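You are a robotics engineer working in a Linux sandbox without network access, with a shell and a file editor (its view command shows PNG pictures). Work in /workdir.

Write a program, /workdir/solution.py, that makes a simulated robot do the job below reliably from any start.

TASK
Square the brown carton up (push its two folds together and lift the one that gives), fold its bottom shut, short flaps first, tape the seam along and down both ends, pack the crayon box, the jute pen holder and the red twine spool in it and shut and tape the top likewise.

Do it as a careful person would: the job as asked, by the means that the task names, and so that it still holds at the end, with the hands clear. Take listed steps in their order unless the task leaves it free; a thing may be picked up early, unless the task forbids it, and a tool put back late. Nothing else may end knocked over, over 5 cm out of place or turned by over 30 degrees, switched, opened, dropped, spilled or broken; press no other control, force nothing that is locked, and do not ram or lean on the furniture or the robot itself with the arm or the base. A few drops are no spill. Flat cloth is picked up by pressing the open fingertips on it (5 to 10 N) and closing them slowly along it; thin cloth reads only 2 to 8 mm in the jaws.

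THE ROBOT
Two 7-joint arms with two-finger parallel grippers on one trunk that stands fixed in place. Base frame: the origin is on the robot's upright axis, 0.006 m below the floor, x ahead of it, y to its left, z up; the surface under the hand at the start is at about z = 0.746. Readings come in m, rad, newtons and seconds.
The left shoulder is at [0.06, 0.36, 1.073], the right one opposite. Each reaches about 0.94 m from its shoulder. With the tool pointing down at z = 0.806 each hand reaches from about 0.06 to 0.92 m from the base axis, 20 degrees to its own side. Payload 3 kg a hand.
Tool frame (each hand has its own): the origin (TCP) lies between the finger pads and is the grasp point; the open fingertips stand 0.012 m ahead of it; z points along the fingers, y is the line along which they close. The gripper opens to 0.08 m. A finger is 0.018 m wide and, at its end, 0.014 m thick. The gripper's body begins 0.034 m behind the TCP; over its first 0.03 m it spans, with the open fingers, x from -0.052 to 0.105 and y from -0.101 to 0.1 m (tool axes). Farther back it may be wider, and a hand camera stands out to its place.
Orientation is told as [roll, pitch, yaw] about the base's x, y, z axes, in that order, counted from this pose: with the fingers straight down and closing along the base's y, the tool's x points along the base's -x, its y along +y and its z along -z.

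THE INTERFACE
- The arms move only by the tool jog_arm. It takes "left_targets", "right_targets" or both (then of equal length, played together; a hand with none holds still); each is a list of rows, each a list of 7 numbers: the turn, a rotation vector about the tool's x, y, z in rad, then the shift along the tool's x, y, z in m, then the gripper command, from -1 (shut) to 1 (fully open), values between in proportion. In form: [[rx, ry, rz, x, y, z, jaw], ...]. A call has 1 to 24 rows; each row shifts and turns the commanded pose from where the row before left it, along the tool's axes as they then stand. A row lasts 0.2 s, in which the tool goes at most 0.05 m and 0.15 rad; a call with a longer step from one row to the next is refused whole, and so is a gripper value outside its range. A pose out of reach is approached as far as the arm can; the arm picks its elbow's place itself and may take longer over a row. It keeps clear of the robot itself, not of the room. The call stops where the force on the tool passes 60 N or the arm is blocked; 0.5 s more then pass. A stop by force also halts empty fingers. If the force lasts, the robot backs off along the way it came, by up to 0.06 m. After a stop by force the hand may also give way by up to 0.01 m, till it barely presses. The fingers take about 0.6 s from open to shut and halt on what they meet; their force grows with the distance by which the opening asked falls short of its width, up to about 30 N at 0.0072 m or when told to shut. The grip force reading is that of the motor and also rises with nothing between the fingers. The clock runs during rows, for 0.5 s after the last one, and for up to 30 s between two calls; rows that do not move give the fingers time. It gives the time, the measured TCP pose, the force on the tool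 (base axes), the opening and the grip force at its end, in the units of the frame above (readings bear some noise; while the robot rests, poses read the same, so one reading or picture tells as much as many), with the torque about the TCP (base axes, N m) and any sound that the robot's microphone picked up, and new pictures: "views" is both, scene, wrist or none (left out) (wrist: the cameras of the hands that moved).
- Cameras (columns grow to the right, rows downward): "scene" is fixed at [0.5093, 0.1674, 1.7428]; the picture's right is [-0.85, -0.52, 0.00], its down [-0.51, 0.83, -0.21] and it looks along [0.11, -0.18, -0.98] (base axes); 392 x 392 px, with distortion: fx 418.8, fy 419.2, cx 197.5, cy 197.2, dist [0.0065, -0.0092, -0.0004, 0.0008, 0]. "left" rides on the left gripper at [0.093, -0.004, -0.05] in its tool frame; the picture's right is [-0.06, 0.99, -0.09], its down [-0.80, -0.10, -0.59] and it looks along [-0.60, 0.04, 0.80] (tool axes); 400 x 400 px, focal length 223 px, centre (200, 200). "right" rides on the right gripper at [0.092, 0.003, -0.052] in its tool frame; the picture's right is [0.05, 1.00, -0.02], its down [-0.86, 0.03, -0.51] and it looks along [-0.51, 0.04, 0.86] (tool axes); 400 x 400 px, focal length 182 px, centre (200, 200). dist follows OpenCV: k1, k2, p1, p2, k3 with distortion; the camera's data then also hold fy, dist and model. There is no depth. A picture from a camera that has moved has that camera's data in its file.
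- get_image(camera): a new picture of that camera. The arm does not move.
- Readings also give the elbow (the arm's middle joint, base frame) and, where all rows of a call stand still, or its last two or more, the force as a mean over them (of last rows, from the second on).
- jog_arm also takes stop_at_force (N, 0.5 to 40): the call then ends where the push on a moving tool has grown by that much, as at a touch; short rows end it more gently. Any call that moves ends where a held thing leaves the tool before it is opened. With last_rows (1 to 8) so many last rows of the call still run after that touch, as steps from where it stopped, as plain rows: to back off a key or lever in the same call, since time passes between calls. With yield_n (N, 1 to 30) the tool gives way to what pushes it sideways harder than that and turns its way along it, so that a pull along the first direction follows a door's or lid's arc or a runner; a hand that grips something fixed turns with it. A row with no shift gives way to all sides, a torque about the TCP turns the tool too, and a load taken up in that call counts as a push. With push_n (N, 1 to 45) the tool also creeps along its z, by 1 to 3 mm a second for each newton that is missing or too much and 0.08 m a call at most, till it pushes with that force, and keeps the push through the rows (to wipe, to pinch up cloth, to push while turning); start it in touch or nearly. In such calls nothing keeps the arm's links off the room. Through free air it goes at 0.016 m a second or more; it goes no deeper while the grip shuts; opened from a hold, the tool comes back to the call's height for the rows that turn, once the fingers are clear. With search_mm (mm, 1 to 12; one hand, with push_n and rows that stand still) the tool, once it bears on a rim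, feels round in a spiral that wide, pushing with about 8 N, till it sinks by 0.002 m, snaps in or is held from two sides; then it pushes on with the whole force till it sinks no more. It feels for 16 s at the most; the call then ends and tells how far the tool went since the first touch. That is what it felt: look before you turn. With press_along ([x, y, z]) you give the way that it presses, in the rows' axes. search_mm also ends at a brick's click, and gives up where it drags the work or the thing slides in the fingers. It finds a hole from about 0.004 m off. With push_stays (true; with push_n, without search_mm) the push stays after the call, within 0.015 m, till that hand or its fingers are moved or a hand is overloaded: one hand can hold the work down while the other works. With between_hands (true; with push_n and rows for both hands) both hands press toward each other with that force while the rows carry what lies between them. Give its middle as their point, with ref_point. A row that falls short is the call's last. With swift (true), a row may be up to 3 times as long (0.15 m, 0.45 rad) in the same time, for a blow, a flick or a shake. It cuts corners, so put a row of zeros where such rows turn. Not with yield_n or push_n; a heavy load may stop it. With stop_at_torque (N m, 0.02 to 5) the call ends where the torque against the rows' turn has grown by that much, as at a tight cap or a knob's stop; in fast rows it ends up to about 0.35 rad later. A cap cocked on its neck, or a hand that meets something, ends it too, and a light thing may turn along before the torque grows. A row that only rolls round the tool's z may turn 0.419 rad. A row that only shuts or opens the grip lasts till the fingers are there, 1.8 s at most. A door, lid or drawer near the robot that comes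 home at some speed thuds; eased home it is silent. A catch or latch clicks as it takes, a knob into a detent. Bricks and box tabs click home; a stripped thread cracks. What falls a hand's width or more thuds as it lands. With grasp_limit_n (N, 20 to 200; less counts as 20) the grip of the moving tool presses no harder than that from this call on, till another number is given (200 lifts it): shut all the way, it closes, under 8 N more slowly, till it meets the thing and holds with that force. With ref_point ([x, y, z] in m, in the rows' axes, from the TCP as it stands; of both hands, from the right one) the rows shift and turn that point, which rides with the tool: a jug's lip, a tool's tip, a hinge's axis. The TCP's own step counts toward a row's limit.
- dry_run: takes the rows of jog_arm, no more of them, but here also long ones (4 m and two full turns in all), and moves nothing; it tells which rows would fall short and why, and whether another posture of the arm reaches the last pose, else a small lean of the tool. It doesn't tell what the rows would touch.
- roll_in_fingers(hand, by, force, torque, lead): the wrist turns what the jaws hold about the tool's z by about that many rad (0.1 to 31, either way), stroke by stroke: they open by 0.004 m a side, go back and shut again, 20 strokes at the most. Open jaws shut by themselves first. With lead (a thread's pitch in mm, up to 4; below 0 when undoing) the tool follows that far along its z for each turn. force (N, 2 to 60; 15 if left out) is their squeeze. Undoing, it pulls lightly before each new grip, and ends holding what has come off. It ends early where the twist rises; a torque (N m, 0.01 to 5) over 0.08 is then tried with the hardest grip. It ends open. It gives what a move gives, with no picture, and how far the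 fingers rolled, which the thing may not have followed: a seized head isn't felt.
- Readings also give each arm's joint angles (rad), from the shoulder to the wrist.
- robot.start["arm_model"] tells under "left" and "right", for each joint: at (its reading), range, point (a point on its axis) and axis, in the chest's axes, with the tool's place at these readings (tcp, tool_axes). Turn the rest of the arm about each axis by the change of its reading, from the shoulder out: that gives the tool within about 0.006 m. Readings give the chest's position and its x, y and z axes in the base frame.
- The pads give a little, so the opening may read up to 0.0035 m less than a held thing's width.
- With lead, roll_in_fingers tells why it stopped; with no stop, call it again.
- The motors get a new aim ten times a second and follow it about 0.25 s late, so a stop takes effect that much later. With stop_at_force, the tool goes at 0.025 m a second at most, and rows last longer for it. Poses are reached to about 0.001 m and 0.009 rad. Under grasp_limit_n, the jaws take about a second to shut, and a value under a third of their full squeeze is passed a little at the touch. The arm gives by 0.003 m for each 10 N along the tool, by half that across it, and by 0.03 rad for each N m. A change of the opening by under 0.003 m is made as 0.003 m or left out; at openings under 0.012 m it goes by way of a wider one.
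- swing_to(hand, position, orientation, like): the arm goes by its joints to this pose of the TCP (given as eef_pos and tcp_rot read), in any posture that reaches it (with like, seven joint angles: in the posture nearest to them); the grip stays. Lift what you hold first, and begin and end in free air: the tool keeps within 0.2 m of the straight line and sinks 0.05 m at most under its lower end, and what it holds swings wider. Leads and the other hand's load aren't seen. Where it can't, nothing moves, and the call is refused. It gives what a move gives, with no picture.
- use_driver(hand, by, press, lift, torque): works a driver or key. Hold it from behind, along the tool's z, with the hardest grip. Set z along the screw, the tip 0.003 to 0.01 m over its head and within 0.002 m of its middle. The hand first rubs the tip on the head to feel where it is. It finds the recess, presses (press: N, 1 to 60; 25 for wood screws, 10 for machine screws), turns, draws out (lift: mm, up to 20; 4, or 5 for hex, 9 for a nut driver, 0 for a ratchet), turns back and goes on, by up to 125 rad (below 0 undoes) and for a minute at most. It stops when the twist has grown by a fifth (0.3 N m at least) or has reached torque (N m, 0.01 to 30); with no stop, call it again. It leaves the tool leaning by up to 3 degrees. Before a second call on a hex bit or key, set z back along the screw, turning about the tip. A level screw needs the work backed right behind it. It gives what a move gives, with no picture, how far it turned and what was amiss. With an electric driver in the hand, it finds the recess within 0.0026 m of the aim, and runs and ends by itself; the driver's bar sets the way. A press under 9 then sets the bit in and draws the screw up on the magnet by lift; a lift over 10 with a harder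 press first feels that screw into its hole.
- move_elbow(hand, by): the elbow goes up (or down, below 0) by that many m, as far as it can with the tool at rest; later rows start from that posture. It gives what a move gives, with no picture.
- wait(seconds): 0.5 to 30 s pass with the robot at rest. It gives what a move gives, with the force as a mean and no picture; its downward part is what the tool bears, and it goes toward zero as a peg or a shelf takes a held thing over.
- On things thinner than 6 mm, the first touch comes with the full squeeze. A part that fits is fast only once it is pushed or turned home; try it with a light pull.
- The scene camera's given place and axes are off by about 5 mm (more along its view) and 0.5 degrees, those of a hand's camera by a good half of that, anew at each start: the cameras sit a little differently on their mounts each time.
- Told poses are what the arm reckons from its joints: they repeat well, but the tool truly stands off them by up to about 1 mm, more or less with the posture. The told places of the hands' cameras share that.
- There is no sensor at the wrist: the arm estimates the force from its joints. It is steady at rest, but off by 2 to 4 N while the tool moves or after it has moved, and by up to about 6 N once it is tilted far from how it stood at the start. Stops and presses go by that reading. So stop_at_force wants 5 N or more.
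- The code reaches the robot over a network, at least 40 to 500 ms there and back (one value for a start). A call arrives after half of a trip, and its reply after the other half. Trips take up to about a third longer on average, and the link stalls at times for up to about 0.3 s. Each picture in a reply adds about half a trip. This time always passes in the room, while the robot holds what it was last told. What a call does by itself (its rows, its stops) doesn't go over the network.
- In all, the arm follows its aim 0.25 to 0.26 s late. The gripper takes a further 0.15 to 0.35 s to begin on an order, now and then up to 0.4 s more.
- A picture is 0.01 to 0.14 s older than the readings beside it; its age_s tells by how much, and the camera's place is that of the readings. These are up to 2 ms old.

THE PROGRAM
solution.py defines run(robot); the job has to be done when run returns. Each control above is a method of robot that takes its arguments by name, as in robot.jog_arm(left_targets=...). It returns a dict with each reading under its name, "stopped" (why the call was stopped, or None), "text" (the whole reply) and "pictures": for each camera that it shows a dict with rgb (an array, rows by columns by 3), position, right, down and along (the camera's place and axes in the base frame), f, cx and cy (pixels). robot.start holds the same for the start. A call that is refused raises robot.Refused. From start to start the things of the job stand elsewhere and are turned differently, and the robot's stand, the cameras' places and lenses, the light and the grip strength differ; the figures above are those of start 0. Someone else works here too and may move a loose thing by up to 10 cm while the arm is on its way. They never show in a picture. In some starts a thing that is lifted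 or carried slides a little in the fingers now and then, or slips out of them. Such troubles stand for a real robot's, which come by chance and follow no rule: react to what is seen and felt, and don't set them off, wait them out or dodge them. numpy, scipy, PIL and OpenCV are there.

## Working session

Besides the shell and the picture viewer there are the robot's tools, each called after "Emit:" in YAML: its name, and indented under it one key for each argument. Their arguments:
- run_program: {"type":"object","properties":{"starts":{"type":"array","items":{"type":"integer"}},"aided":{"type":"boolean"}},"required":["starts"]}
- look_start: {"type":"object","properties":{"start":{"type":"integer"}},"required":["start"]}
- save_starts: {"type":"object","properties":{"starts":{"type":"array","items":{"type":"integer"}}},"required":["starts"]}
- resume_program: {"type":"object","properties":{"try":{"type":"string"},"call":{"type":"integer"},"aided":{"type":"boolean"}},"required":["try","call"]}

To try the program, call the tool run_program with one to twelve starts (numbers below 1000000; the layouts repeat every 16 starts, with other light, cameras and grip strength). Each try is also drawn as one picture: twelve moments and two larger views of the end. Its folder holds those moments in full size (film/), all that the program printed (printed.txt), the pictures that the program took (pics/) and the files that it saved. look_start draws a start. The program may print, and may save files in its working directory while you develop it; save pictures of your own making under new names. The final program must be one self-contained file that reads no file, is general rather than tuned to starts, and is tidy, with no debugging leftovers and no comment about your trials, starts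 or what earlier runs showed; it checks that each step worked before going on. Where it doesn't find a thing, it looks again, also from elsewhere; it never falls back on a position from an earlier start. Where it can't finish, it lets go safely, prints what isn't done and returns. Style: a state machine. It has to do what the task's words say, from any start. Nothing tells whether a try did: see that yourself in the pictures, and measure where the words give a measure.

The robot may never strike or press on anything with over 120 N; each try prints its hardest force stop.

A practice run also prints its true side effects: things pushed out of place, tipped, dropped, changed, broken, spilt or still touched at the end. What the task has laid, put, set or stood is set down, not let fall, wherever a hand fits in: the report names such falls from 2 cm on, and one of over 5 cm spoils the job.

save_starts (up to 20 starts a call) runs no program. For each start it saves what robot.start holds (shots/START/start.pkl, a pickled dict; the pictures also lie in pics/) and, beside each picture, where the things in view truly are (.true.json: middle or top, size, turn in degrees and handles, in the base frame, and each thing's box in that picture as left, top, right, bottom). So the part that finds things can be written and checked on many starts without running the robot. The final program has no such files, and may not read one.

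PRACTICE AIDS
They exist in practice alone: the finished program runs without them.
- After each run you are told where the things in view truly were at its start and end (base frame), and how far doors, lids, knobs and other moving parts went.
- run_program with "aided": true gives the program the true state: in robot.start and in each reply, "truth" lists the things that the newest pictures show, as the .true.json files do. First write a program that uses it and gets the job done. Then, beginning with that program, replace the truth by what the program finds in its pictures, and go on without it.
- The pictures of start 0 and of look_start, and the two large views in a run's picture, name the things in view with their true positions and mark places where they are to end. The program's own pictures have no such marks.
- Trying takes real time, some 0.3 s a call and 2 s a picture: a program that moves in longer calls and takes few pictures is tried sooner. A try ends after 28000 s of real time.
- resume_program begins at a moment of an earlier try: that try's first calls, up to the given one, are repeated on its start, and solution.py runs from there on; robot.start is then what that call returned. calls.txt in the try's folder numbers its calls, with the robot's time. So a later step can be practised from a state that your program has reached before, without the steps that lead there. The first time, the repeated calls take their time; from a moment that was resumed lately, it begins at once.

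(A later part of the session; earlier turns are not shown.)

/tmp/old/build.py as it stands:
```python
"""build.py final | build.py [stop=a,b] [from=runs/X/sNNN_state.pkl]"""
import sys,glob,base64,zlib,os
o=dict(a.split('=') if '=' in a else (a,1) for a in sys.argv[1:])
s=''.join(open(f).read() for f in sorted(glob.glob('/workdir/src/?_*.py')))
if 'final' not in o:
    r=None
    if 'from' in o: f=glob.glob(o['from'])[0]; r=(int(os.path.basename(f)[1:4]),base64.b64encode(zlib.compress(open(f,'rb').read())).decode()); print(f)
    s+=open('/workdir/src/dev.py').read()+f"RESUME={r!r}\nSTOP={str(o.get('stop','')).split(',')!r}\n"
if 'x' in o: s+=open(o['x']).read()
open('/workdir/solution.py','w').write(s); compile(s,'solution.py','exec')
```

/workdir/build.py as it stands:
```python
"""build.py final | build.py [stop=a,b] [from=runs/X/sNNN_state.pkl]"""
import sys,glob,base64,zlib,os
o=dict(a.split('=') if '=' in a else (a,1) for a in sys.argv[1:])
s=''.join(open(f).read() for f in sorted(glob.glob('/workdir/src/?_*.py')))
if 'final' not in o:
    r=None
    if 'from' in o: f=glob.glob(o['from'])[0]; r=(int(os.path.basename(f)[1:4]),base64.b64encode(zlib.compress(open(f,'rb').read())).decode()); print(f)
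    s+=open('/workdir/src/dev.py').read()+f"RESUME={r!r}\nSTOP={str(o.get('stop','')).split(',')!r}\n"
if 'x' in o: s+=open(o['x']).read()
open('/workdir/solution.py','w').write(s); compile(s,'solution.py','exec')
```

View /workdir/v/a.png

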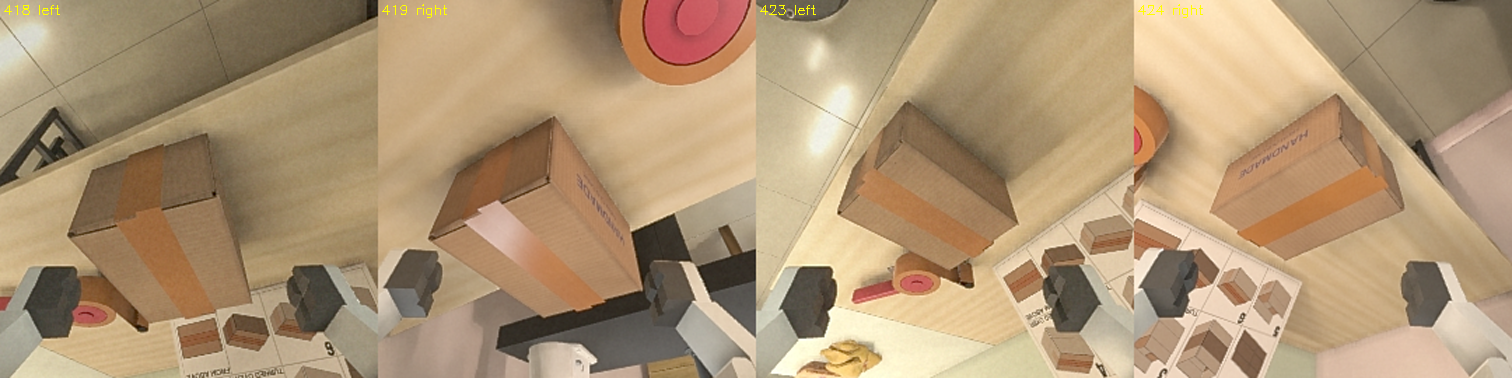

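```bash
cd /workdir && diff -r src src_118 && echo same; python3 build.py final && wc solution.py && python3 -m pyflakes solution.py; grep -n "open(\|pickle\|truth\|runs/\|imwrite\|import " solution.py
```

```text
same
 1842 10826 93298 solution.py
1:from collections import Counter
2:from contextlib import suppress
3:from dataclasses import dataclass, replace
4:from itertools import cycle, product
6:import cv2
7:import numpy as np
8:from scipy.optimize import minimize
9:from scipy.spatial.transform import Rotation
python3.13: No module named pyflakes
```

```bash
cd /workdir && sed -n 1,200p solution.py
```

```text
from collections import Counter
from contextlib import suppress
from dataclasses import dataclass, replace
from itertools import cycle, product

import cv2
import numpy as np
from scipy.optimize import minimize
from scipy.spatial.transform import Rotation

X, Y, Z = np.eye(3)
DOWN = np.diag([-1.0, 1.0, -1.0])
HANDS = {"left": 1, "right": -1}
OPEN, TIP, WRIST = 0.08, 0.012, 0.21


def vec(*parts):
    return np.array(parts, float)


def unit(v):
    return v / np.linalg.norm(v)


def sin(degrees):
    return np.sin(np.radians(degrees))


def cos(degrees):
    return np.cos(np.radians(degrees))


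def wrap(degrees, period=360):
    return (degrees + period / 2) % period - period / 2


def bearing(v):
    return np.degrees(np.arctan2(v[1], v[0]))


def toward(degrees):
    return vec(cos(degrees), sin(degrees), 0)


def turn(axis, degrees):
    return Rotation.from_rotvec(unit(axis) * np.radians(degrees)).as_matrix()


def tool_axes(z, x):
    """The tool's orientation with the fingers along z and the camera on the side of x."""
    z = unit(z)
    x = unit(x - z * (x @ z))
    return np.column_stack([x, np.cross(z, x), z])


class Frame:
    """A point with three axes; as a pose of a hand it may also name the opening of the fingers."""

    def __init__(self, point, axes, gap=None):
        self.point, self.axes, self.gap = np.array(point, float), axes, gap

    def world(self, local):
        return self.point + np.asarray(local) @ self.axes.T

    def local(self, world):
        return (np.asarray(world) - self.point) @ self.axes

    def at(self, x=0.0, y=0.0, z=0.0):
        return self.world(vec(x, y, z))

    def shifted(self, shift, gap=None):
        return Frame(self.point + shift, self.axes, self.gap if gap is None else gap)


class Place(Frame):
    """An upright frame, turned by yaw degrees."""

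    def __init__(self, point, yaw=0.0):
        self.yaw, self.ahead, self.left = float(yaw), toward(yaw), toward(yaw + 90)
        super().__init__(point, np.column_stack([self.ahead, self.left, Z]))

    def moved(self, x=0.0, y=0.0, z=0.0, yaw=0.0):
        return Place(self.at(x, y, z), self.yaw + yaw)

    def distance(self, other):
        return np.linalg.norm((self.point - other.point)[:2])

    def near(self, other, distance, degrees):
        return self.distance(other) < distance and abs(wrap(self.yaw - other.yaw)) < degrees

    def way_to(self, other, steps=10):
        return [Place(self.point + (other.point - self.point) * k, self.yaw + (other.yaw - self.yaw) * k)
                for k in np.arange(1, steps + 1) / steps]


class View:
    """One picture with its camera, and the maps that shapes are matched against."""

    def __init__(self, picture, tool=None, mount_error=(0, 0, 0)):
        self.origin = np.float32(picture["position"])
        self.axes = np.float32([picture["right"], picture["down"], picture["along"]])
        self.focal = np.float32([picture["f"], picture.get("fy") or picture["f"]])
        self.centre = np.float32([picture["cx"], picture["cy"]]) - 0.5
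        self.dist = picture.get("dist")
        self.rgb = cv2.GaussianBlur(np.float32(picture["rgb"]), (0, 0), 0.8)
        rgb = 255 * (self.rgb / 255) ** np.float32(np.interp(self.rgb.mean(), (205, 235), (1, 3)))  # darkens a washed-out picture
        gx, gy = (cv2.Scharr(np.log(rgb + 20), -1, *order) / 32 for order in ((1, 0), (0, 1)))
        slope = np.sqrt((gx * gx + gy * gy).sum(2)) + 1e-6
        busy = slope / (slope + 0.08)
        redness = (rgb[..., 0] - rgb[..., 1]) / (rgb[..., 0] + rgb[..., 1] + 10)
        maps = np.dstack([(gy * gy - gx * gx).sum(2) / slope ** 2 * busy, -2 * (gx * gy).sum(2) / slope ** 2 * busy,
                          np.clip((redness - 0.3) / 0.12, 0, 1), busy])
        self.free, self.maps = np.ones(slope.shape, np.float32), {0: maps}
        if tool is not None:
            self.origin += tool.axes @ mount_error
            self.hide_hand(tool)

    def hide(self, corners):
        """Leaves out the part of the picture that a body with these corners takes up."""
        cv2.fillConvexPoly(self.free, cv2.convexHull(np.int32(self.pixels(corners))), 0)
        self.maps = {0: self.maps[0] * self.free[..., None]}

    def hide_hand(self, tool):
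        parts = [[(x, side * (tool.gap / 2 + y), z) for x in (-0.011, 0.011)
                  for y, z in ((-0.002, 0.013), (0.016, 0.013), (0.028, -0.04), (0.002, -0.04))] for side in (-1, 1)]
        parts.append([(0.022, y, z) for y in (-0.1, 0.1) for z in (-0.033, -0.08)])
        for corners in parts:
            self.hide(tool.world(corners))

    def pixels(self, points):
        local = (np.float32(points) - self.origin) @ self.axes.T
        depth = np.maximum(local[..., 2], 0.01)
        x, y = local[..., 0] / depth, local[..., 1] / depth
        if self.dist is not None:
            k1, k2, p1, p2, k3 = np.float32(self.dist)
            r = np.minimum(x * x + y * y, 1)
            gain = 1 + r * (k1 + r * (k2 + r * k3))
            x, y = x * gain + 2 * p1 * x * y + p2 * (r + 2 * x * x), y * gain + p1 * (r + 2 * y * y) + 2 * p2 * x * y
        return np.stack([x, y], -1) * self.focal + self.centre

    @staticmethod
    def sample(image, pixels):
        rows = np.clip(pixels, -9, 9999).reshape(-1, pixels.shape[-2], 2)
        return cv2.remap(image, rows, None, cv2.INTER_LINEAR).reshape(pixels.shape[:-1] + image.shape[2:])

    def red_share(self):
        return self.maps[0][..., 2].mean()

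    def blurred(self, blur):
        if blur not in self.maps:
            gain = np.hypot(1, blur / 1.5)
            self.maps[blur] = cv2.GaussianBlur(self.maps[0], (0, 0), blur) * np.float32([gain, gain, 1, 1])
        return self.maps[blur]

    def response(self, points, lines, tints, blur=0):
        """For each probe: how well the picture bears it out, and whether it is in view."""
        pixels = self.pixels(points)
        step = self.pixels(points + 0.002 * lines) - pixels
        dx, dy = step[..., 0], step[..., 1]
        seen = self.sample(self.blurred(blur), pixels)
        edge = (seen[..., 0] * (dx * dx - dy * dy) + seen[..., 1] * 2 * dx * dy) / (dx * dx + dy * dy + 1e-3)
        return edge + (seen[..., 2:] * tints).sum(-1), self.sample(self.free, pixels)


# A shape is an array of probes: a point, the direction of an edge there, and weights for redness and for texture.

def edges(corners, spacing, closed=False):
    corners = np.array(corners, float)
    probes = []
    for a, b in zip(corners, np.roll(corners, -1, 0) if closed else corners[1:]):
        count = max(1, round(np.linalg.norm(b - a) / spacing))
        part = np.zeros((count, 8))
        part[:, :3] = a + (b - a) * (np.arange(count)[:, None] + 0.5) / count
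        part[:, 3:6] = unit(b - a)
        probes.append(part)
    return np.vstack(probes)


def circle(centre, radius, count):
    angles = np.arange(count) * 360 / count
    probes = np.zeros((count, 8))
    probes[:, :3] = centre
    probes[:, :2] += radius * np.column_stack([cos(angles), sin(angles)])
    probes[:, 3:5] = np.column_stack([-sin(angles), cos(angles)])
    return probes


def oblong(x0, x1, y0, y1, z, spacing):
    return edges([(x0, y0, z), (x1, y0, z), (x1, y1, z), (x0, y1, z)], spacing, closed=True)


def tinted(probes, red=0.0, busy=0.0):
    probes[:, 3:] = (0, 0, 0, red, busy)
    return probes


def posed(probes, frame):
    return np.hstack([frame.world(probes[:, :3]), probes[:, 3:6] @ frame.axes.T, probes[:, 6:]])
```

Emit:
run_program:
  starts: [1012,1013,1014,1015,1016,1017,1018,1019,1020,1021,1022,1023]

```text
start 1012: the program ran to its end; ended at 839 s after 417 calls; force stops 0; side effects: none; picture: runs/119_start1012/film.png
truly, at the start (base frame, m): brown carton middle [0.601, 0.001, 0.732], turned -69.0 degrees; crayon box middle [0.729, 0.299, 0.743], turned 104.0 degrees; brown carton inside top [0.557, -0.016, 0.809], turned -69.0 degrees; jute pen holder middle [0.537, 0.234, 0.764], turned -150.0 degrees; red twine spool middle [0.622, 0.339, 0.753], turned 15.0 degrees; brown carton back bottom flap middle [0.57, -0.172, 0.741], turned to 0.0 degrees (shut 90.0, open 0.0); brown carton front bottom flap middle [0.516, -0.032, 0.732], turned to 0.0 degrees (shut 90.0, open 0.0); brown carton back wall middle [0.655, -0.139, 0.741], turned to 178.0 degrees (shut 90.0, open 0.0); brown carton left bottom flap middle [0.507, 0.002, 0.739], turned to 0.0 degrees (shut 90.0, open 0.0); brown carton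 left wall middle [0.589, 0.033, 0.739], turned to 2.0 degrees (shut 90.0, open 0.0); brown carton back top flap middle [0.74, -0.106, 0.741], turned to 0.0 degrees (shut 90.0, open 0.0); brown carton front top flap middle [0.686, 0.034, 0.732], turned to 0.0 degrees (shut 90.0, open 0.0); brown carton left top flap middle [0.67, 0.065, 0.739], turned to 0.0 degrees (shut 90.0, open 0.0); red tape gun middle [0.677, -0.371, 0.76], turned 35.0 degrees
truly, at the end (base frame, m): brown carton middle [0.596, 0.067, 0.785], turned -8.0 degrees; brown carton left top flap middle [0.515, 0.002, 0.835], turned to 90.3 degrees (shut 90.0, open 0.0); brown carton front top flap middle [0.59, 0.029, 0.838], turned to 90.4 degrees (shut 90.0, open 0.0); brown carton back top flap middle [0.586, -0.048, 0.838], turned to 90.3 degrees (shut 90.0, open 0.0); brown carton left wall middle [0.477, 0.006, 0.785], turned to 87.5 degrees (shut 90.0, open 0.0); brown carton back wall middle [0.581, -0.086, 0.785], turned to 92.5 degrees (shut 90.0, open 0.0)
truly, parts that move: brown carton back bottom flap turns from 90 (shut) to 0 (open) degrees: 0 at the start, -2.8 to 90.3 on the way, 90 at the end; brown carton front bottom flap turns from 90 (shut) to 0 (open) degrees: 0 at the start, -2.9 to 90.3 on the way, 90 at the end; brown carton back wall turns from 90 (shut) to 0 (open) degrees: 178 at the start, 85.3 to 178 on the way, 92.5 at the end; brown carton left bottom flap turns from 90 (shut) to 0 (open) degrees: 0 at the start, 0 to 170 on the way, 89.7 at the end; brown carton left wall turns from 90 (shut) to 0 (open) degrees: 2 at the start, 2 to 94.7 on the way, 87.5 at the end; brown carton back top flap turns from 90 (shut) to 0 (open) degrees: 0 at the start, -97.2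 to 90.3 on the way, 90.3 at the end; brown carton front top flap turns from 90 (shut) to 0 (open) degrees: 0 at the start, -97 to 90.4 on the way, 90.4 at the end; brown carton left top flap turns from 90 (shut) to 0 (open) degrees: 0 at the start, 0 to 171.3 on the way, 90.3 at the end
Done.

start 1013: the program ran to its end; ended at 1087 s after 538 calls; force stops 0; side effects: none; picture: runs/119_start1013/film.png
truly, at the start (base frame, m): brown carton middle [0.632, -0.045, 0.744], turned -71.0 degrees; crayon box middle [0.731, 0.229, 0.754], turned -50.0 degrees; brown carton inside top [0.587, -0.06, 0.821], turned -71.0 degrees; jute pen holder middle [0.574, 0.218, 0.777], turned 55.0 degrees; red twine spool middle [0.576, 0.343, 0.763], turned 98.0 degrees; brown carton back bottom flap middle [0.594, -0.217, 0.753], turned to 0.0 degrees (shut 90.0, open 0.0); brown carton front bottom flap middle [0.545, -0.075, 0.744], turned to 0.0 degrees (shut 90.0, open 0.0); brown carton back wall middle [0.68, -0.187, 0.753], turned to 178.0 degrees (shut 90.0, open 0.0); brown carton left bottom flap middle [0.538, -0.04, 0.751], turned to 0.0 degrees (shut 90.0, open 0.0); brown carton left wall middle [0.621, -0.012, 0.751], turned to 2.0 degrees (shut 90.0, open 0.0); brown carton back top flap middle [0.767, -0.158, 0.753], turned to 0.0 degrees (shut 90.0, open 0.0); brown carton front top flap middle [0.718, -0.016, 0.744], turned to 0.0 degrees (shut 90.0, open 0.0); brown carton left top flap middle [0.703, 0.016, 0.751], turned to 0.0 degrees (shut 90.0, open 0.0); red tape gun middle [0.603, -0.435, 0.771], turned 40.0 degrees; carton leaflet middle [0.921, -0.099, 0.875], turned -82.0 degrees
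truly, at the end (base frame, m): brown carton middle [0.538, 0.073, 0.797], turned -4.0 degrees; brown carton left top flap middle [0.463, 0.002, 0.846], turned to 90.5 degrees (shut 90.0, open 0.0); brown carton front top flap middle [0.536, 0.035, 0.85], turned to 90.4 degrees (shut 90.0, open 0.0); brown carton back top flap middle [0.537, -0.043, 0.85], turned to 90.3 degrees (shut 90.0, open 0.0); brown carton left wall middle [0.425, 0.003, 0.797], turned to 87.4 degrees (shut 90.0, open 0.0); brown carton back wall middle [0.534, -0.081, 0.797], turned to 92.6 degrees (shut 90.0, open 0.0); brown carton right top flap middle [0.61, -0.011, 0.846], turned to 91.3 degrees (shut 90.0, open 0.0); brown carton right wall middle [0.648, -0.012, 0.797], turned to 87.4 degrees (shut 90.0, open 0.0)
truly, parts that move: brown carton back bottom flap turns from 90 (shut) to 0 (open) degrees: 0 at the start, -1 to 90.4 on the way, 90 at the end; brown carton front bottom flap turns from 90 (shut) to 0 (open) degrees: 0 at the start, -1.2 to 90.3 on the way, 90 at the end; brown carton back wall turns from 90 (shut) to 0 (open) degrees: 178 at the start, 84.3 to 178 on the way, 92.6 at the end; brown carton left bottom flap turns from 90 (shut) to 0 (open) degrees: 0 at the start, 0 to 169 on the way, 89.7 at the end; brown carton left wall turns from 90 (shut) to 0 (open) degrees: 2 at the start, 2 to 95.7 on the way, 87.4 at the end; brown carton back top flap turns from 90 (shut) to 0 (open) degrees: 0 at the start, -97.4 to 90.4 on the way, 90.3 at the end; brown carton front top flap turns from 90 (shut) to 0 (open) degrees: 0 at the start, -96.9 to 90.4 on the way, 90.4 at the end; brown carton left top flap turns from 90 (shut) to 0 (open) degrees: 0 at the start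, 0 to 171.2 on the way, 90.5 at the end
tape: stopped in row 7 (right hand): the held thing left the tool; the commanded pose is now the measured one
tape: stopped in row 13 (right hand): the held thing left the tool; the commanded pose is now the measured one
Done.

start 1014: the program ran to its end; ended at 742 s after 417 calls; force stops 0; side effects: none; picture: runs/119_start1014/film.png
truly, at the start (base frame, m): brown carton middle [0.53, 0.077, 0.734], turned -85.0 degrees; crayon box middle [0.688, 0.298, 0.743], turned 52.0 degrees; brown carton inside top [0.483, 0.073, 0.811], turned -85.0 degrees; jute pen holder middle [0.452, 0.323, 0.766], turned 172.0 degrees; red twine spool middle [0.508, 0.383, 0.753], turned 142.0 degrees; brown carton back bottom flap middle [0.452, -0.08, 0.743], turned to 0.0 degrees (shut 90.0, open 0.0); brown carton back wall middle [0.543, -0.073, 0.743], turned to 178.0 degrees (shut 90.0, open 0.0); brown carton right bottom flap middle [0.459, -0.115, 0.736], turned to -0.0 degrees (shut 90.0, open 0.0); brown carton right wall middle [0.546, -0.108, 0.736], turned to 2.0 degrees (shut 90.0, open 0.0); brown carton front bottom flap middle [0.439, 0.069, 0.734], turned to 0.0 degrees (shut 90.0, open 0.0); brown carton back top flap middle [0.634, -0.065, 0.743], turned to 0.0 degrees (shut 90.0, open 0.0); brown carton left bottom flap middle [0.44, 0.104, 0.74], turned to 0.0 degrees (shut 90.0, open 0.0); brown carton left wall middle [0.527, 0.112, 0.74], turned to 2.0 degrees (shut 90.0, open 0.0); brown carton front top flap middle [0.621, 0.084, 0.734], turned to 0.0 degrees (shut 90.0, open 0.0); brown carton left top flap middle [0.614, 0.119, 0.74], turned to 0.0 degrees (shut 90.0, open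 0.0); red tape gun middle [0.531, -0.306, 0.761], turned -36.0 degrees
truly, at the end (base frame, m): brown carton middle [0.508, 0.083, 0.787], turned -8.0 degrees; brown carton left top flap middle [0.427, 0.019, 0.836], turned to 90.3 degrees (shut 90.0, open 0.0); brown carton front top flap middle [0.502, 0.045, 0.84], turned to 90.4 degrees (shut 90.0, open 0.0); brown carton back top flap middle [0.497, -0.032, 0.84], turned to 90.3 degrees (shut 90.0, open 0.0); brown carton back wall middle [0.491, -0.07, 0.787], turned to 92.6 degrees (shut 90.0, open 0.0); brown carton left wall middle [0.389, 0.023, 0.787], turned to 87.4 degrees (shut 90.0, open 0.0); brown carton right wall middle [0.61, -0.01, 0.787], turned to 87.4 degrees (shut 90.0, open 0.0); red tape gun middle [0.532, -0.305, 0.761], turned -36.0 degrees
truly, parts that move: brown carton back bottom flap turns from 90 (shut) to 0 (open) degrees: 0 at the start, -1.6 to 90.3 on the way, 90 at the end; brown carton back wall turns from 90 (shut) to 0 (open) degrees: 178 at the start, 75.8 to 178 on the way, 92.6 at the end; brown carton right bottom flap turns from 90 (shut) to 0 (open) degrees: -0 at the start, -0 to 172 on the way, 89.7 at the end; brown carton right wall turns from 90 (shut) to 0 (open) degrees: 2 at the start, 2 to 104.2 on the way, 87.4 at the end; brown carton front bottom flap turns from 90 (shut) to 0 (open) degrees: 0 at the start, -1.8 to 90.3 on the way, 90 at the end; brown carton back top flap turns from 90 (shut) to 0 (open) degrees: 0 at the start, -97.3 to 90.4 on the way, 90.3 at the end; brown carton left bottom flap turns from 90 (shut) to 0 (open) degrees: 0 at the start, 0 to 169.2 on the way, 89.7 at the end; brown carton left wall turns from 90 (shut) to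 0 (open) degrees: 2 at the start, 2 to 104.2 on the way, 87.4 at the end
Done.

start 1015: the program ran to its end; ended at 787 s after 427 calls; force stops 0; side effects: none; picture: runs/119_start1015/film.png
truly, at the start (base frame, m): crayon box middle [0.672, 0.286, 0.748], turned -103.0 degrees; brown carton inside top [0.433, 0.118, 0.814], turned -104.0 degrees; jute pen holder middle [0.483, 0.319, 0.768], turned 31.0 degrees; red twine spool middle [0.534, 0.419, 0.757], turned 8.0 degrees; brown carton back wall middle [0.443, -0.038, 0.746], turned to 178.0 degrees (shut 90.0, open 0.0); brown carton back bottom flap middle [0.354, -0.017, 0.746], turned to 0.0 degrees (shut 90.0, open 0.0); brown carton right wall middle [0.435, -0.073, 0.74], turned to 2.0 degrees (shut 90.0, open 0.0); brown carton back top flap middle [0.532, -0.06, 0.746], turned to 0.0 degrees (shut 90.0, open 0.0); brown carton front bottom flap middle [0.39, 0.129, 0.737], turned to 0.0 degrees (shut 90.0, open 0.0); brown carton left wall middle [0.487, 0.142, 0.744], turned to 2.0 degrees (shut 90.0, open 0.0); brown carton left bottom flap middle [0.402, 0.162, 0.744], turned to 0.0 degrees (shut 90.0, open 0.0); brown carton front top flap middle [0.567, 0.086, 0.737], turned to 0.0 degrees (shut 90.0, open 0.0); brown carton left top flap middle [0.572, 0.121, 0.744], turned to 0.0 degrees (shut 90.0, open 0.0); red tape gun middle [0.508, -0.265, 0.764], turned 20.0 degrees
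truly, at the end (base frame, m): brown carton middle [0.529, 0.066, 0.79], turned -10.0 degrees; brown carton left top flap middle [0.447, 0.004, 0.838], turned to 91.6 degrees (shut 90.0, open 0.0); brown carton front top flap middle [0.523, 0.028, 0.843], turned to 90.4 degrees (shut 90.0, open 0.0); brown carton back top flap middle [0.516, -0.049, 0.843], turned to 90.3 degrees (shut 90.0, open 0.0); brown carton left wall middle [0.409, 0.009, 0.79], turned to 87.5 degrees (shut 90.0, open 0.0); brown carton back wall middle [0.509, -0.087, 0.79], turned to 92.5 degrees (shut 90.0, open 0.0); brown carton right top flap middle [0.592, -0.025, 0.839], turned to 90.9 degrees (shut 90.0, open 0.0); red tape gun middle [0.515, -0.271, 0.764], turned 21.0 degrees; brown carton right wall middle [0.629, -0.03, 0.79], turned to 87.5 degrees (shut 90.0, open 0.0)
truly, parts that move: brown carton back wall turns from 90 (shut) to 0 (open) degrees: 178 at the start, 86.4 to 178 on the way, 92.5 at the end; brown carton back bottom flap turns from 90 (shut) to 0 (open) degrees: 0 at the start, -1.7 to 90.3 on the way, 90 at the end; brown carton right wall turns from 90 (shut) to 0 (open) degrees: 2 at the start, 2 to 93.6 on the way, 87.5 at the end; brown carton back top flap turns from 90 (shut) to 0 (open) degrees: 0 at the start, -97.3 to 90.4 on the way, 90.3 at the end; brown carton front bottom flap turns from 90 (shut) to 0 (open) degrees: 0 at the start, -1.7 to 90.3 on the way, 90 at the end; brown carton left wall turns from 90 (shut) to 0 (open) degrees: 2 at the start, 2 to 93.6 on the way, 87.5 at the end; brown carton left bottom flap turns from 90 (shut) to 0 (open) degrees: 0 at the start, 0 to 166.5 on the way, 89.7 at the end; brown carton front top flap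 turns from 90 (shut) to 0 (open) degrees: 0 at the start, -97.8 to 90.4 on the way, 90.4 at the end
fold_short: the short flaps do not stay level
Done.

start 1016: the program ran to its end; ended at 998 s after 453 calls; force stops 0; side effects: none; picture: runs/119_start1016/film.png
truly, at the start (base frame, m): crayon box middle [0.751, -0.341, 0.742], turned -10.0 degrees; brown carton inside top [0.458, -0.413, 0.81], turned -132.0 degrees; jute pen holder middle [0.569, -0.279, 0.765], turned 153.0 degrees; red twine spool middle [0.693, -0.146, 0.753], turned 11.0 degrees; brown carton back wall middle [0.392, -0.556, 0.742], turned to 178.0 degrees (shut 90.0, open 0.0); brown carton back top flap middle [0.46, -0.617, 0.742], turned to 0.0 degrees (shut 90.0, open 0.0); brown carton right wall middle [0.368, -0.582, 0.735], turned to 2.0 degrees (shut 90.0, open 0.0); brown carton back bottom flap middle [0.324, -0.494, 0.742], turned to 0.0 degrees (shut 90.0, open 0.0); brown carton right top flap middle [0.433, -0.64, 0.735], turned to -0.0 degrees (shut 90.0, open 0.0); brown carton right bottom flap middle [0.304, -0.523, 0.735], turned to -0.0 degrees (shut 90.0, open 0.0); brown carton front top flap middle [0.56, -0.506, 0.733], turned to 0.0 degrees (shut 90.0, open 0.0); brown carton left wall middle [0.516, -0.419, 0.739], turned to 2.0 degrees (shut 90.0, open 0.0); brown carton left top flap middle [0.581, -0.477, 0.739], turned to 0.0 degrees (shut 90.0, open 0.0); brown carton front bottom flap middle [0.425, -0.383, 0.733], turned to 0.0 degrees (shut 90.0, open 0.0); brown carton left bottom flap middle [0.451, -0.36, 0.739], turned to 0.0 degrees (shut 90.0, open 0.0); carton leaflet middle [0.72, -0.707, 0.864], turned -129.0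 degrees
truly, at the end (base frame, m): brown carton middle [0.552, -0.188, 0.786], turned 3.0 degrees; brown carton left top flap middle [0.485, -0.266, 0.835], turned to 90.3 degrees (shut 90.0, open 0.0); brown carton front top flap middle [0.554, -0.226, 0.839], turned to 90.3 degrees (shut 90.0, open 0.0); brown carton back top flap middle [0.564, -0.303, 0.839], turned to 90.3 degrees (shut 90.0, open 0.0); brown carton back wall middle [0.566, -0.341, 0.786], turned to 92.6 degrees (shut 90.0, open 0.0); brown carton left wall middle [0.447, -0.27, 0.786], turned to 87.4 degrees (shut 90.0, open 0.0)
truly, parts that move: brown carton back wall turns from 90 (shut) to 0 (open) degrees: 178 at the start, 87.3 to 178 on the way, 92.6 at the end; brown carton back top flap turns from 90 (shut) to 0 (open) degrees: 0 at the start, -98 to 90.3 on the way, 90.3 at the end; brown carton right wall turns from 90 (shut) to 0 (open) degrees: 2 at the start, 2 to 92.7 on the way, 87.4 at the end; brown carton back bottom flap turns from 90 (shut) to 0 (open) degrees: 0 at the start, 0 to 90.4 on the way, 90 at the end; brown carton right top flap turns from 90 (shut) to 0 (open) degrees: -0 at the start, -0.1 to 172 on the way, 91.3 at the end; brown carton right bottom flap turns from 90 (shut) to 0 (open) degrees: -0 at the start, -0 to 172 on the way, 89.7 at the end; brown carton front top flap turns from 90 (shut) to 0 (open) degrees: 0 at the start, -96.8 to 90.3 on the way, 90.3 at the end; brown carton left wall turns from 90 (shut) to 0 (open) degrees: 2 at the start, 2 to 92.7 on the way, 87.4 at the end
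Done.

start 1017: the program ran to its end; ended at 1253 s after 681 calls; force stops 0; side effects: none; picture: runs/119_start1017/film.png
truly, at the start (base frame, m): brown carton middle [0.494, -0.051, 0.743], turned -87.0 degrees; crayon box middle [0.675, 0.24, 0.754], turned -153.0 degrees; brown carton inside top [0.447, -0.053, 0.82], turned -87.0 degrees; jute pen holder middle [0.54, 0.223, 0.777], turned 162.0 degrees; red twine spool middle [0.486, 0.124, 0.763], turned -13.0 degrees; brown carton back top flap middle [0.594, -0.195, 0.752], turned to 0.0 degrees (shut 90.0, open 0.0); brown carton right top flap middle [0.592, -0.23, 0.746], turned to -0.0 degrees (shut 90.0, open 0.0); brown carton back wall middle [0.503, -0.2, 0.752], turned to 178.0 degrees (shut 90.0, open 0.0); brown carton right wall middle [0.505, -0.236, 0.746], turned to 2.0 degrees (shut 90.0, open 0.0); red tape gun middle [0.536, -0.422, 0.77], turned 64.0 degrees; carton leaflet middle [0.833, -0.125, 0.874], turned -95.0 degrees; brown carton back bottom flap middle [0.412, -0.206, 0.752], turned to 0.0 degrees (shut 90.0, open 0.0); brown carton right bottom flap middle [0.417, -0.24, 0.746], turned to -0.0 degrees (shut 90.0, open 0.0); brown carton front top flap middle [0.585, -0.045, 0.743], turned to 0.0 degrees (shut 90.0, open 0.0); brown carton left top flap middle [0.579, -0.01, 0.75], turned to 0.0 degrees (shut 90.0, open 0.0); brown carton left wall middle [0.492, -0.016, 0.75], turned to 2.0 degrees (shut 90.0, open 0.0)
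truly, at the end (base frame, m): brown carton middle [0.462, 0.117, 0.796], turned -4.0 degrees; red tape gun middle [0.536, -0.423, 0.77], turned 65.0 degrees; brown carton front top flap middle [0.459, 0.079, 0.849], turned to 90.4 degrees (shut 90.0, open 0.0); brown carton left top flap middle [0.386, 0.047, 0.845], turned to 90.2 degrees (shut 90.0, open 0.0); brown carton left wall middle [0.348, 0.048, 0.796], turned to 87.4 degrees (shut 90.0, open 0.0); brown carton back top flap middle [0.46, 0.002, 0.849], turned to 90.3 degrees (shut 90.0, open 0.0); brown carton right top flap middle [0.533, 0.033, 0.845], turned to 90.8 degrees (shut 90.0, open 0.0)
truly, parts that move: brown carton back top flap turns from 90 (shut) to 0 (open) degrees: 0 at the start, -97.3 to 90.3 on the way, 90.3 at the end; brown carton right top flap turns from 90 (shut) to 0 (open) degrees: -0 at the start, -0 to 172 on the way, 90.8 at the end; brown carton back wall turns from 90 (shut) to 0 (open) degrees: 178 at the start, 82.9 to 178 on the way, 92.6 at the end; brown carton right wall turns from 90 (shut) to 0 (open) degrees: 2 at the start, 2 to 97.1 on the way, 87.4 at the end; brown carton back bottom flap turns from 90 (shut) to 0 (open) degrees: 0 at the start, 0 to 90.3 on the way, 90 at the end; brown carton right bottom flap turns from 90 (shut) to 0 (open) degrees: -0 at the start, -0 to 171.5 on the way, 89.7 at the end; brown carton front top flap turns from 90 (shut) to 0 (open) degrees: 0 at the start, -97.5 to 90.4 on the way, 90.4 at the end; brown carton left top flap turns from 90 (shut) to 0 (open) degrees: 0 at the start, 0 to 168.8 on the way, 90.2 at the end
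tape: stopped in row 9 (right hand): the held thing left the tool; the commanded pose is now the measured one
tape: stopped in row 10 (right hand): the held thing left the tool; the commanded pose is now the measured one
retrieve: the tape gun does not lie down
retrieve: the tape gun is out of reach
retrieve: the tape gun does not lie down
Done.

start 1018: the program ran to its end; ended at 876 s after 461 calls; force stops 1, the hardest at 60 N; side effects: none; picture: runs/119_start1018/film.png
truly, at the start (base frame, m): brown carton middle [0.576, 0.106, 0.739], turned -81.0 degrees; crayon box middle [0.722, 0.371, 0.75], turned -163.0 degrees; brown carton inside top [0.529, 0.098, 0.816], turned -81.0 degrees; jute pen holder middle [0.534, 0.365, 0.775], turned -175.0 degrees; red twine spool middle [0.553, 0.463, 0.759], turned 148.0 degrees; brown carton back bottom flap middle [0.51, -0.057, 0.748], turned to 0.0 degrees (shut 90.0, open 0.0); brown carton front bottom flap middle [0.486, 0.091, 0.739], turned to 0.0 degrees (shut 90.0, open 0.0); brown carton back wall middle [0.6, -0.042, 0.748], turned to 178.0 degrees (shut 90.0, open 0.0); brown carton left bottom flap middle [0.484, 0.126, 0.746], turned to 0.0 degrees (shut 90.0, open 0.0); brown carton right wall middle [0.605, -0.077, 0.741], turned to 2.0 degrees (shut 90.0, open 0.0); brown carton left wall middle [0.57, 0.14, 0.746], turned to 2.0 degrees (shut 90.0, open 0.0); brown carton back top flap middle [0.69, -0.028, 0.748], turned to 0.0 degrees (shut 90.0, open 0.0); brown carton front top flap middle [0.666, 0.12, 0.739], turned to 0.0 degrees (shut 90.0, open 0.0); brown carton left top flap middle [0.656, 0.154, 0.746], turned to 0.0 degrees (shut 90.0, open 0.0);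 red tape gun middle [0.682, -0.225, 0.766], turned -29.0 degrees
truly, at the end (base frame, m): brown carton middle [0.572, 0.084, 0.792], turned -14.0 degrees; brown carton left top flap middle [0.485, 0.029, 0.841], turned to 90.2 degrees (shut 90.0, open 0.0); brown carton front top flap middle [0.563, 0.047, 0.845], turned to 90.4 degrees (shut 90.0, open 0.0); brown carton back top flap middle [0.55, -0.029, 0.845], turned to 90.3 degrees (shut 90.0, open 0.0); brown carton left wall middle [0.448, 0.037, 0.792], turned to 87.4 degrees (shut 90.0, open 0.0); brown carton back wall middle [0.541, -0.066, 0.792], turned to 92.6 degrees (shut 90.0, open 0.0); brown carton right top flap middle [0.628, -0.01, 0.841], turned to 90.9 degrees (shut 90.0, open 0.0); brown carton right wall middle [0.665, -0.018, 0.792], turned to 87.4 degrees (shut 90.0, open 0.0)
truly, parts that move: brown carton back bottom flap turns from 90 (shut) to 0 (open) degrees: 0 at the start, 0 to 90.4 on the way, 90 at the end; brown carton front bottom flap turns from 90 (shut) to 0 (open) degrees: 0 at the start, 0 to 90.4 on the way, 90 at the end; brown carton back wall turns from 90 (shut) to 0 (open) degrees: 178 at the start, 85.9 to 178 on the way, 92.6 at the end; brown carton left bottom flap turns from 90 (shut) to 0 (open) degrees: 0 at the start, 0 to 171 on the way, 89.7 at the end; brown carton right wall turns from 90 (shut) to 0 (open) degrees: 2 at the start, 2 to 94.1 on the way, 87.4 at the end; brown carton left wall turns from 90 (shut) to 0 (open) degrees: 2 at the start, 2 to 94.1 on the way, 87.4 at the end; brown carton back top flap turns from 90 (shut) to 0 (open) degrees: 0 at the start, -97.5 to 90.3 on the way, 90.3 at the end; brown carton front top flap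 turns from 90 (shut) to 0 (open) degrees: 0 at the start, -97.7 to 90.4 on the way, 90.4 at the end
square: stopped in row 14 (left hand): the force on the tool passed its limit at 60 N (the readings are from after the stop); the commanded pose is now the measured one
pack: stopped in row 6 (left hand): the held thing left the tool; the commanded pose is now the measured one
pack: stopped in row 5 (left hand): the held thing left the tool; the commanded pose is now the measured one
Done.

start 1019: the program ran to its end; ended at 1041 s after 498 calls; force stops 0; side effects: none; picture: runs/119_start1019/film.png
truly, at the start (base frame, m): brown carton middle [0.604, 0.11, 0.74], turned -91.0 degrees; crayon box middle [0.735, 0.303, 0.75], turned -153.0 degrees; brown carton inside top [0.557, 0.11, 0.817], turned -91.0 degrees; jute pen holder middle [0.598, 0.411, 0.771], turned 32.0 degrees; red twine spool middle [0.477, 0.39, 0.76], turned 40.0 degrees; brown carton left bottom flap middle [0.517, 0.146, 0.747], turned to 0.0 degrees (shut 90.0, open 0.0); brown carton back top flap middle [0.694, -0.041, 0.75], turned to 0.0 degrees (shut 90.0, open 0.0); brown carton back wall middle [0.603, -0.04, 0.75], turned to 178.0 degrees (shut 90.0, open 0.0); brown carton right top flap middle [0.69, -0.076, 0.743], turned to -0.0 degrees (shut 90.0, open 0.0); brown carton right wall middle [0.602, -0.076, 0.743], turned to 2.0 degrees (shut 90.0, open 0.0); brown carton front bottom flap middle [0.513, 0.11, 0.74], turned to 0.0 degrees (shut 90.0, open 0.0); brown carton left wall middle [0.604, 0.145, 0.747], turned to 2.0 degrees (shut 90.0, open 0.0); brown carton back bottom flap middle [0.511, -0.039, 0.75], turned to 0.0 degrees (shut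 90.0, open 0.0); brown carton right bottom flap middle [0.515, -0.075, 0.743], turned to -0.0 degrees (shut 90.0, open 0.0); brown carton front top flap middle [0.695, 0.109, 0.74], turned to 0.0 degrees (shut 90.0, open 0.0); red tape gun middle [0.697, -0.279, 0.768], turned 58.0 degrees
truly, at the end (base frame, m): brown carton middle [0.568, 0.075, 0.794], turned -4.0 degrees; brown carton left top flap middle [0.492, 0.005, 0.842], turned to 91.4 degrees (shut 90.0, open 0.0); brown carton front top flap middle [0.565, 0.037, 0.846], turned to 90.4 degrees (shut 90.0, open 0.0); brown carton back top flap middle [0.566, -0.041, 0.847], turned to 90.3 degrees (shut 90.0, open 0.0); brown carton back wall middle [0.563, -0.079, 0.794], turned to 92.5 degrees (shut 90.0, open 0.0); brown carton left wall middle [0.454, 0.007, 0.794], turned to 87.5 degrees (shut 90.0, open 0.0); brown carton right top flap middle [0.639, -0.009, 0.842], turned to 91.9 degrees (shut 90.0, open 0.0); brown carton right wall middle [0.677, -0.011, 0.794], turned to 87.5 degrees (shut 90.0, open 0.0); red tape gun middle [0.692, -0.277, 0.768], turned 55.0 degrees
truly, parts that move: brown carton left bottom flap turns from 90 (shut) to 0 (open) degrees: 0 at the start, 0 to 166.1 on the way, 89.7 at the end; brown carton back top flap turns from 90 (shut) to 0 (open) degrees: 0 at the start, -97.1 to 90.4 on the way, 90.3 at the end; brown carton back wall turns from 90 (shut) to 0 (open) degrees: 178 at the start, 84 to 178 on the way, 92.5 at the end; brown carton right top flap turns from 90 (shut) to 0 (open) degrees: -0 at the start, -0 to 172 on the way, 91.9 at the end; brown carton right wall turns from 90 (shut) to 0 (open) degrees: 2 at the start, 2 to 96 on the way,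 87.5 at the end; brown carton front bottom flap turns from 90 (shut) to 0 (open) degrees: 0 at the start, -0.9 to 90.3 on the way, 90 at the end; brown carton left wall turns from 90 (shut) to 0 (open) degrees: 2 at the start, 2 to 96 on the way, 87.5 at the end; brown carton back bottom flap turns from 90 (shut) to 0 (open) degrees: 0 at the start, -0.9 to 90.3 on the way, 90 at the end
tape: stopped in row 10 (right hand): the held thing left the tool; the commanded pose is now the measured one
Done.

start 1020: the program ran to its end; ended at 819 s after 412 calls; force stops 0; side effects: none; picture: runs/119_start1020/film.png
truly, at the start (base frame, m): brown carton middle [0.654, 0.095, 0.743], turned -73.0 degrees; crayon box middle [0.799, 0.305, 0.753], turned -97.0 degrees; brown carton inside top [0.609, 0.081, 0.819], turned -73.0 degrees; jute pen holder middle [0.647, 0.431, 0.776], turned 128.0 degrees; red twine spool middle [0.542, 0.292, 0.763], turned 97.0 degrees; brown carton back bottom flap middle [0.611, -0.075, 0.752], turned to 0.0 degrees (shut 90.0, open 0.0); brown carton back wall middle [0.698, -0.049, 0.752], turned to 178.0 degrees (shut 90.0, open 0.0); brown carton right bottom flap middle [0.625, -0.108, 0.745], turned to -0.0 degrees (shut 90.0, open 0.0); brown carton front bottom flap middle [0.567, 0.068, 0.743], turned to 0.0 degrees (shut 90.0, open 0.0); brown carton right wall middle [0.708, -0.083, 0.745], turned to 2.0 degrees (shut 90.0, open 0.0); brown carton left bottom flap middle [0.56, 0.103, 0.749], turned to 0.0 degrees (shut 90.0, open 0.0); brown carton left wall middle [0.644, 0.128, 0.749], turned to 2.0 degrees (shut 90.0, open 0.0); brown carton back top flap middle [0.785, -0.022, 0.752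], turned to 0.0 degrees (shut 90.0, open 0.0); brown carton right top flap middle [0.792, -0.057, 0.745], turned to -0.0 degrees (shut 90.0, open 0.0); brown carton front top flap middle [0.742, 0.121, 0.743], turned to 0.0 degrees (shut 90.0, open 0.0); brown carton left top flap middle [0.728, 0.154, 0.749], turned to 0.0 degrees (shut 90.0, open 0.0)
truly, at the end (base frame, m): brown carton middle [0.651, 0.074, 0.796], turned -18.0 degrees; brown carton left top flap middle [0.561, 0.024, 0.845], turned to 90.0 degrees (shut 90.0, open 0.0); brown carton front top flap middle [0.64, 0.038, 0.849], turned to 90.3 degrees (shut 90.0, open 0.0); brown carton back top flap middle [0.622, -0.037, 0.849], turned to 90.3 degrees (shut 90.0, open 0.0); brown carton back wall middle [0.61, -0.074, 0.796], turned to 92.6 degrees (shut 90.0, open 0.0); brown carton left wall middle [0.524, 0.035, 0.796], turned to 87.4 degrees (shut 90.0, open 0.0); brown carton right top flap middle [0.7, -0.024, 0.845], turned to 90.0 degrees (shut 90.0, open 0.0); brown carton right wall middle [0.737, -0.034, 0.796], turned to 87.4 degrees (shut 90.0, open 0.0)
truly, parts that move: brown carton back bottom flap turns from 90 (shut) to 0 (open) degrees: 0 at the start, -0.1 to 90.4 on the way, 90 at the end; brown carton back wall turns from 90 (shut) to 0 (open) degrees: 178 at the start, 86 to 178 on the way, 92.6 at the end; brown carton right bottom flap turns from 90 (shut) to 0 (open) degrees: -0 at the start, -0 to 171.1 on the way, 89.7 at the end; brown carton front bottom flap turns from 90 (shut) to 0 (open) degrees: 0 at the start, 0 to 90.3 on the way, 90 at the end; brown carton right wall turns from 90 (shut) to 0 (open) degrees: 2 at the start, 2 to 94 on the way,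 87.4 at the end; brown carton left bottom flap turns from 90 (shut) to 0 (open) degrees: 0 at the start, 0 to 169.9 on the way, 89.7 at the end; brown carton left wall turns from 90 (shut) to 0 (open) degrees: 2 at the start, 2 to 94 on the way, 87.4 at the end; brown carton back top flap turns from 90 (shut) to 0 (open) degrees: 0 at the start, -97.5 to 90.3 on the way, 90.3 at the end
Done.

start 1021: the program ran to its end; ended at 415 s after 244 calls; force stops 0; side effects: none; picture: runs/119_start1021/film.png
truly, at the start (base frame, m): brown carton middle [0.646, -0.039, 0.746], turned -77.0 degrees; crayon box middle [0.804, 0.195, 0.756], turned -46.0 degrees; brown carton inside top [0.6, -0.049, 0.822], turned -77.0 degrees; jute pen holder middle [0.722, 0.262, 0.776], turned 104.0 degrees; red twine spool middle [0.628, 0.211, 0.765], turned 102.0 degrees; brown carton back bottom flap middle [0.59, -0.205, 0.755], turned to 0.0 degrees (shut 90.0, open 0.0); brown carton front bottom flap middle [0.557, -0.059, 0.746], turned to 0.0 degrees (shut 90.0, open 0.0); brown carton left bottom flap middle [0.553, -0.024, 0.752], turned to 0.0 degrees (shut 90.0, open 0.0); brown carton right bottom flap middle [0.602, -0.239, 0.748], turned to -0.0 degrees (shut 90.0, open 0.0); brown carton back wall middle [0.679, -0.185, 0.755], turned to 178.0 degrees (shut 90.0, open 0.0); brown carton left wall middle [0.638, -0.005, 0.752], turned to 2.0 degrees (shut 90.0, open 0.0); brown carton right wall middle [0.687, -0.219, 0.748], turned to 2.0 degrees (shut 90.0, open 0.0); brown carton back top flap middle [0.768, -0.165, 0.755], turned to 0.0 degrees (shut 90.0, open 0.0); brown carton left top flap middle [0.724, 0.015, 0.752], turned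 to 0.0 degrees (shut 90.0, open 0.0); brown carton front top flap middle [0.735, -0.019, 0.746], turned to 0.0 degrees (shut 90.0, open 0.0)
truly, at the end (base frame, m): brown carton middle [0.581, 0.066, 0.873], turned 168.0 degrees; crayon box middle [0.804, 0.195, 0.756], turned -46.0 degrees; jute pen holder middle [0.582, 0.329, 0.776], turned 105.0 degrees; red twine spool middle [0.716, 0.334, 0.765], turned 101.0 degrees; brown carton left wall middle [0.671, -0.032, 0.873], turned to 87.4 degrees (shut 90.0, open 0.0); red tape gun middle [0.854, -0.146, 0.773], turned 150.0 degrees; brown carton left bottom flap middle [0.634, -0.022, 0.922], turned to 89.5 degrees (shut 90.0, open 0.0); carton leaflet middle [1.095, -0.109, 0.876], turned -70.0 degrees; brown carton back bottom flap middle [0.548, -0.056, 0.953], turned to 44.9 degrees (shut 90.0, open 0.0); brown carton left top flap middle [0.671, -0.032, 0.785], turned to 0.2 degrees (shut 90.0, open 0.0); brown carton front bottom flap middle [0.575, 0.04, 0.953], turned to 45.0 degrees (shut 90.0, open 0.0); brown carton right bottom flap middle [0.489, 0.006, 0.921], turned to 92.0 degrees (shut 90.0, open 0.0); brown carton right wall middle [0.452, 0.015, 0.873], turned to 87.4 degrees (shut 90.0, open 0.0); brown carton back wall middle [0.542, -0.083, 0.873], turned to 92.6 degrees (shut 90.0, open 0.0); brown carton right top flap middle [0.452, 0.016, 0.785], turned to 0.0 degrees (shut 90.0, open 0.0); brown carton back top flap middle [0.542, -0.083, 0.781], turned to -0.2 degrees (shut 90.0, open 0.0)
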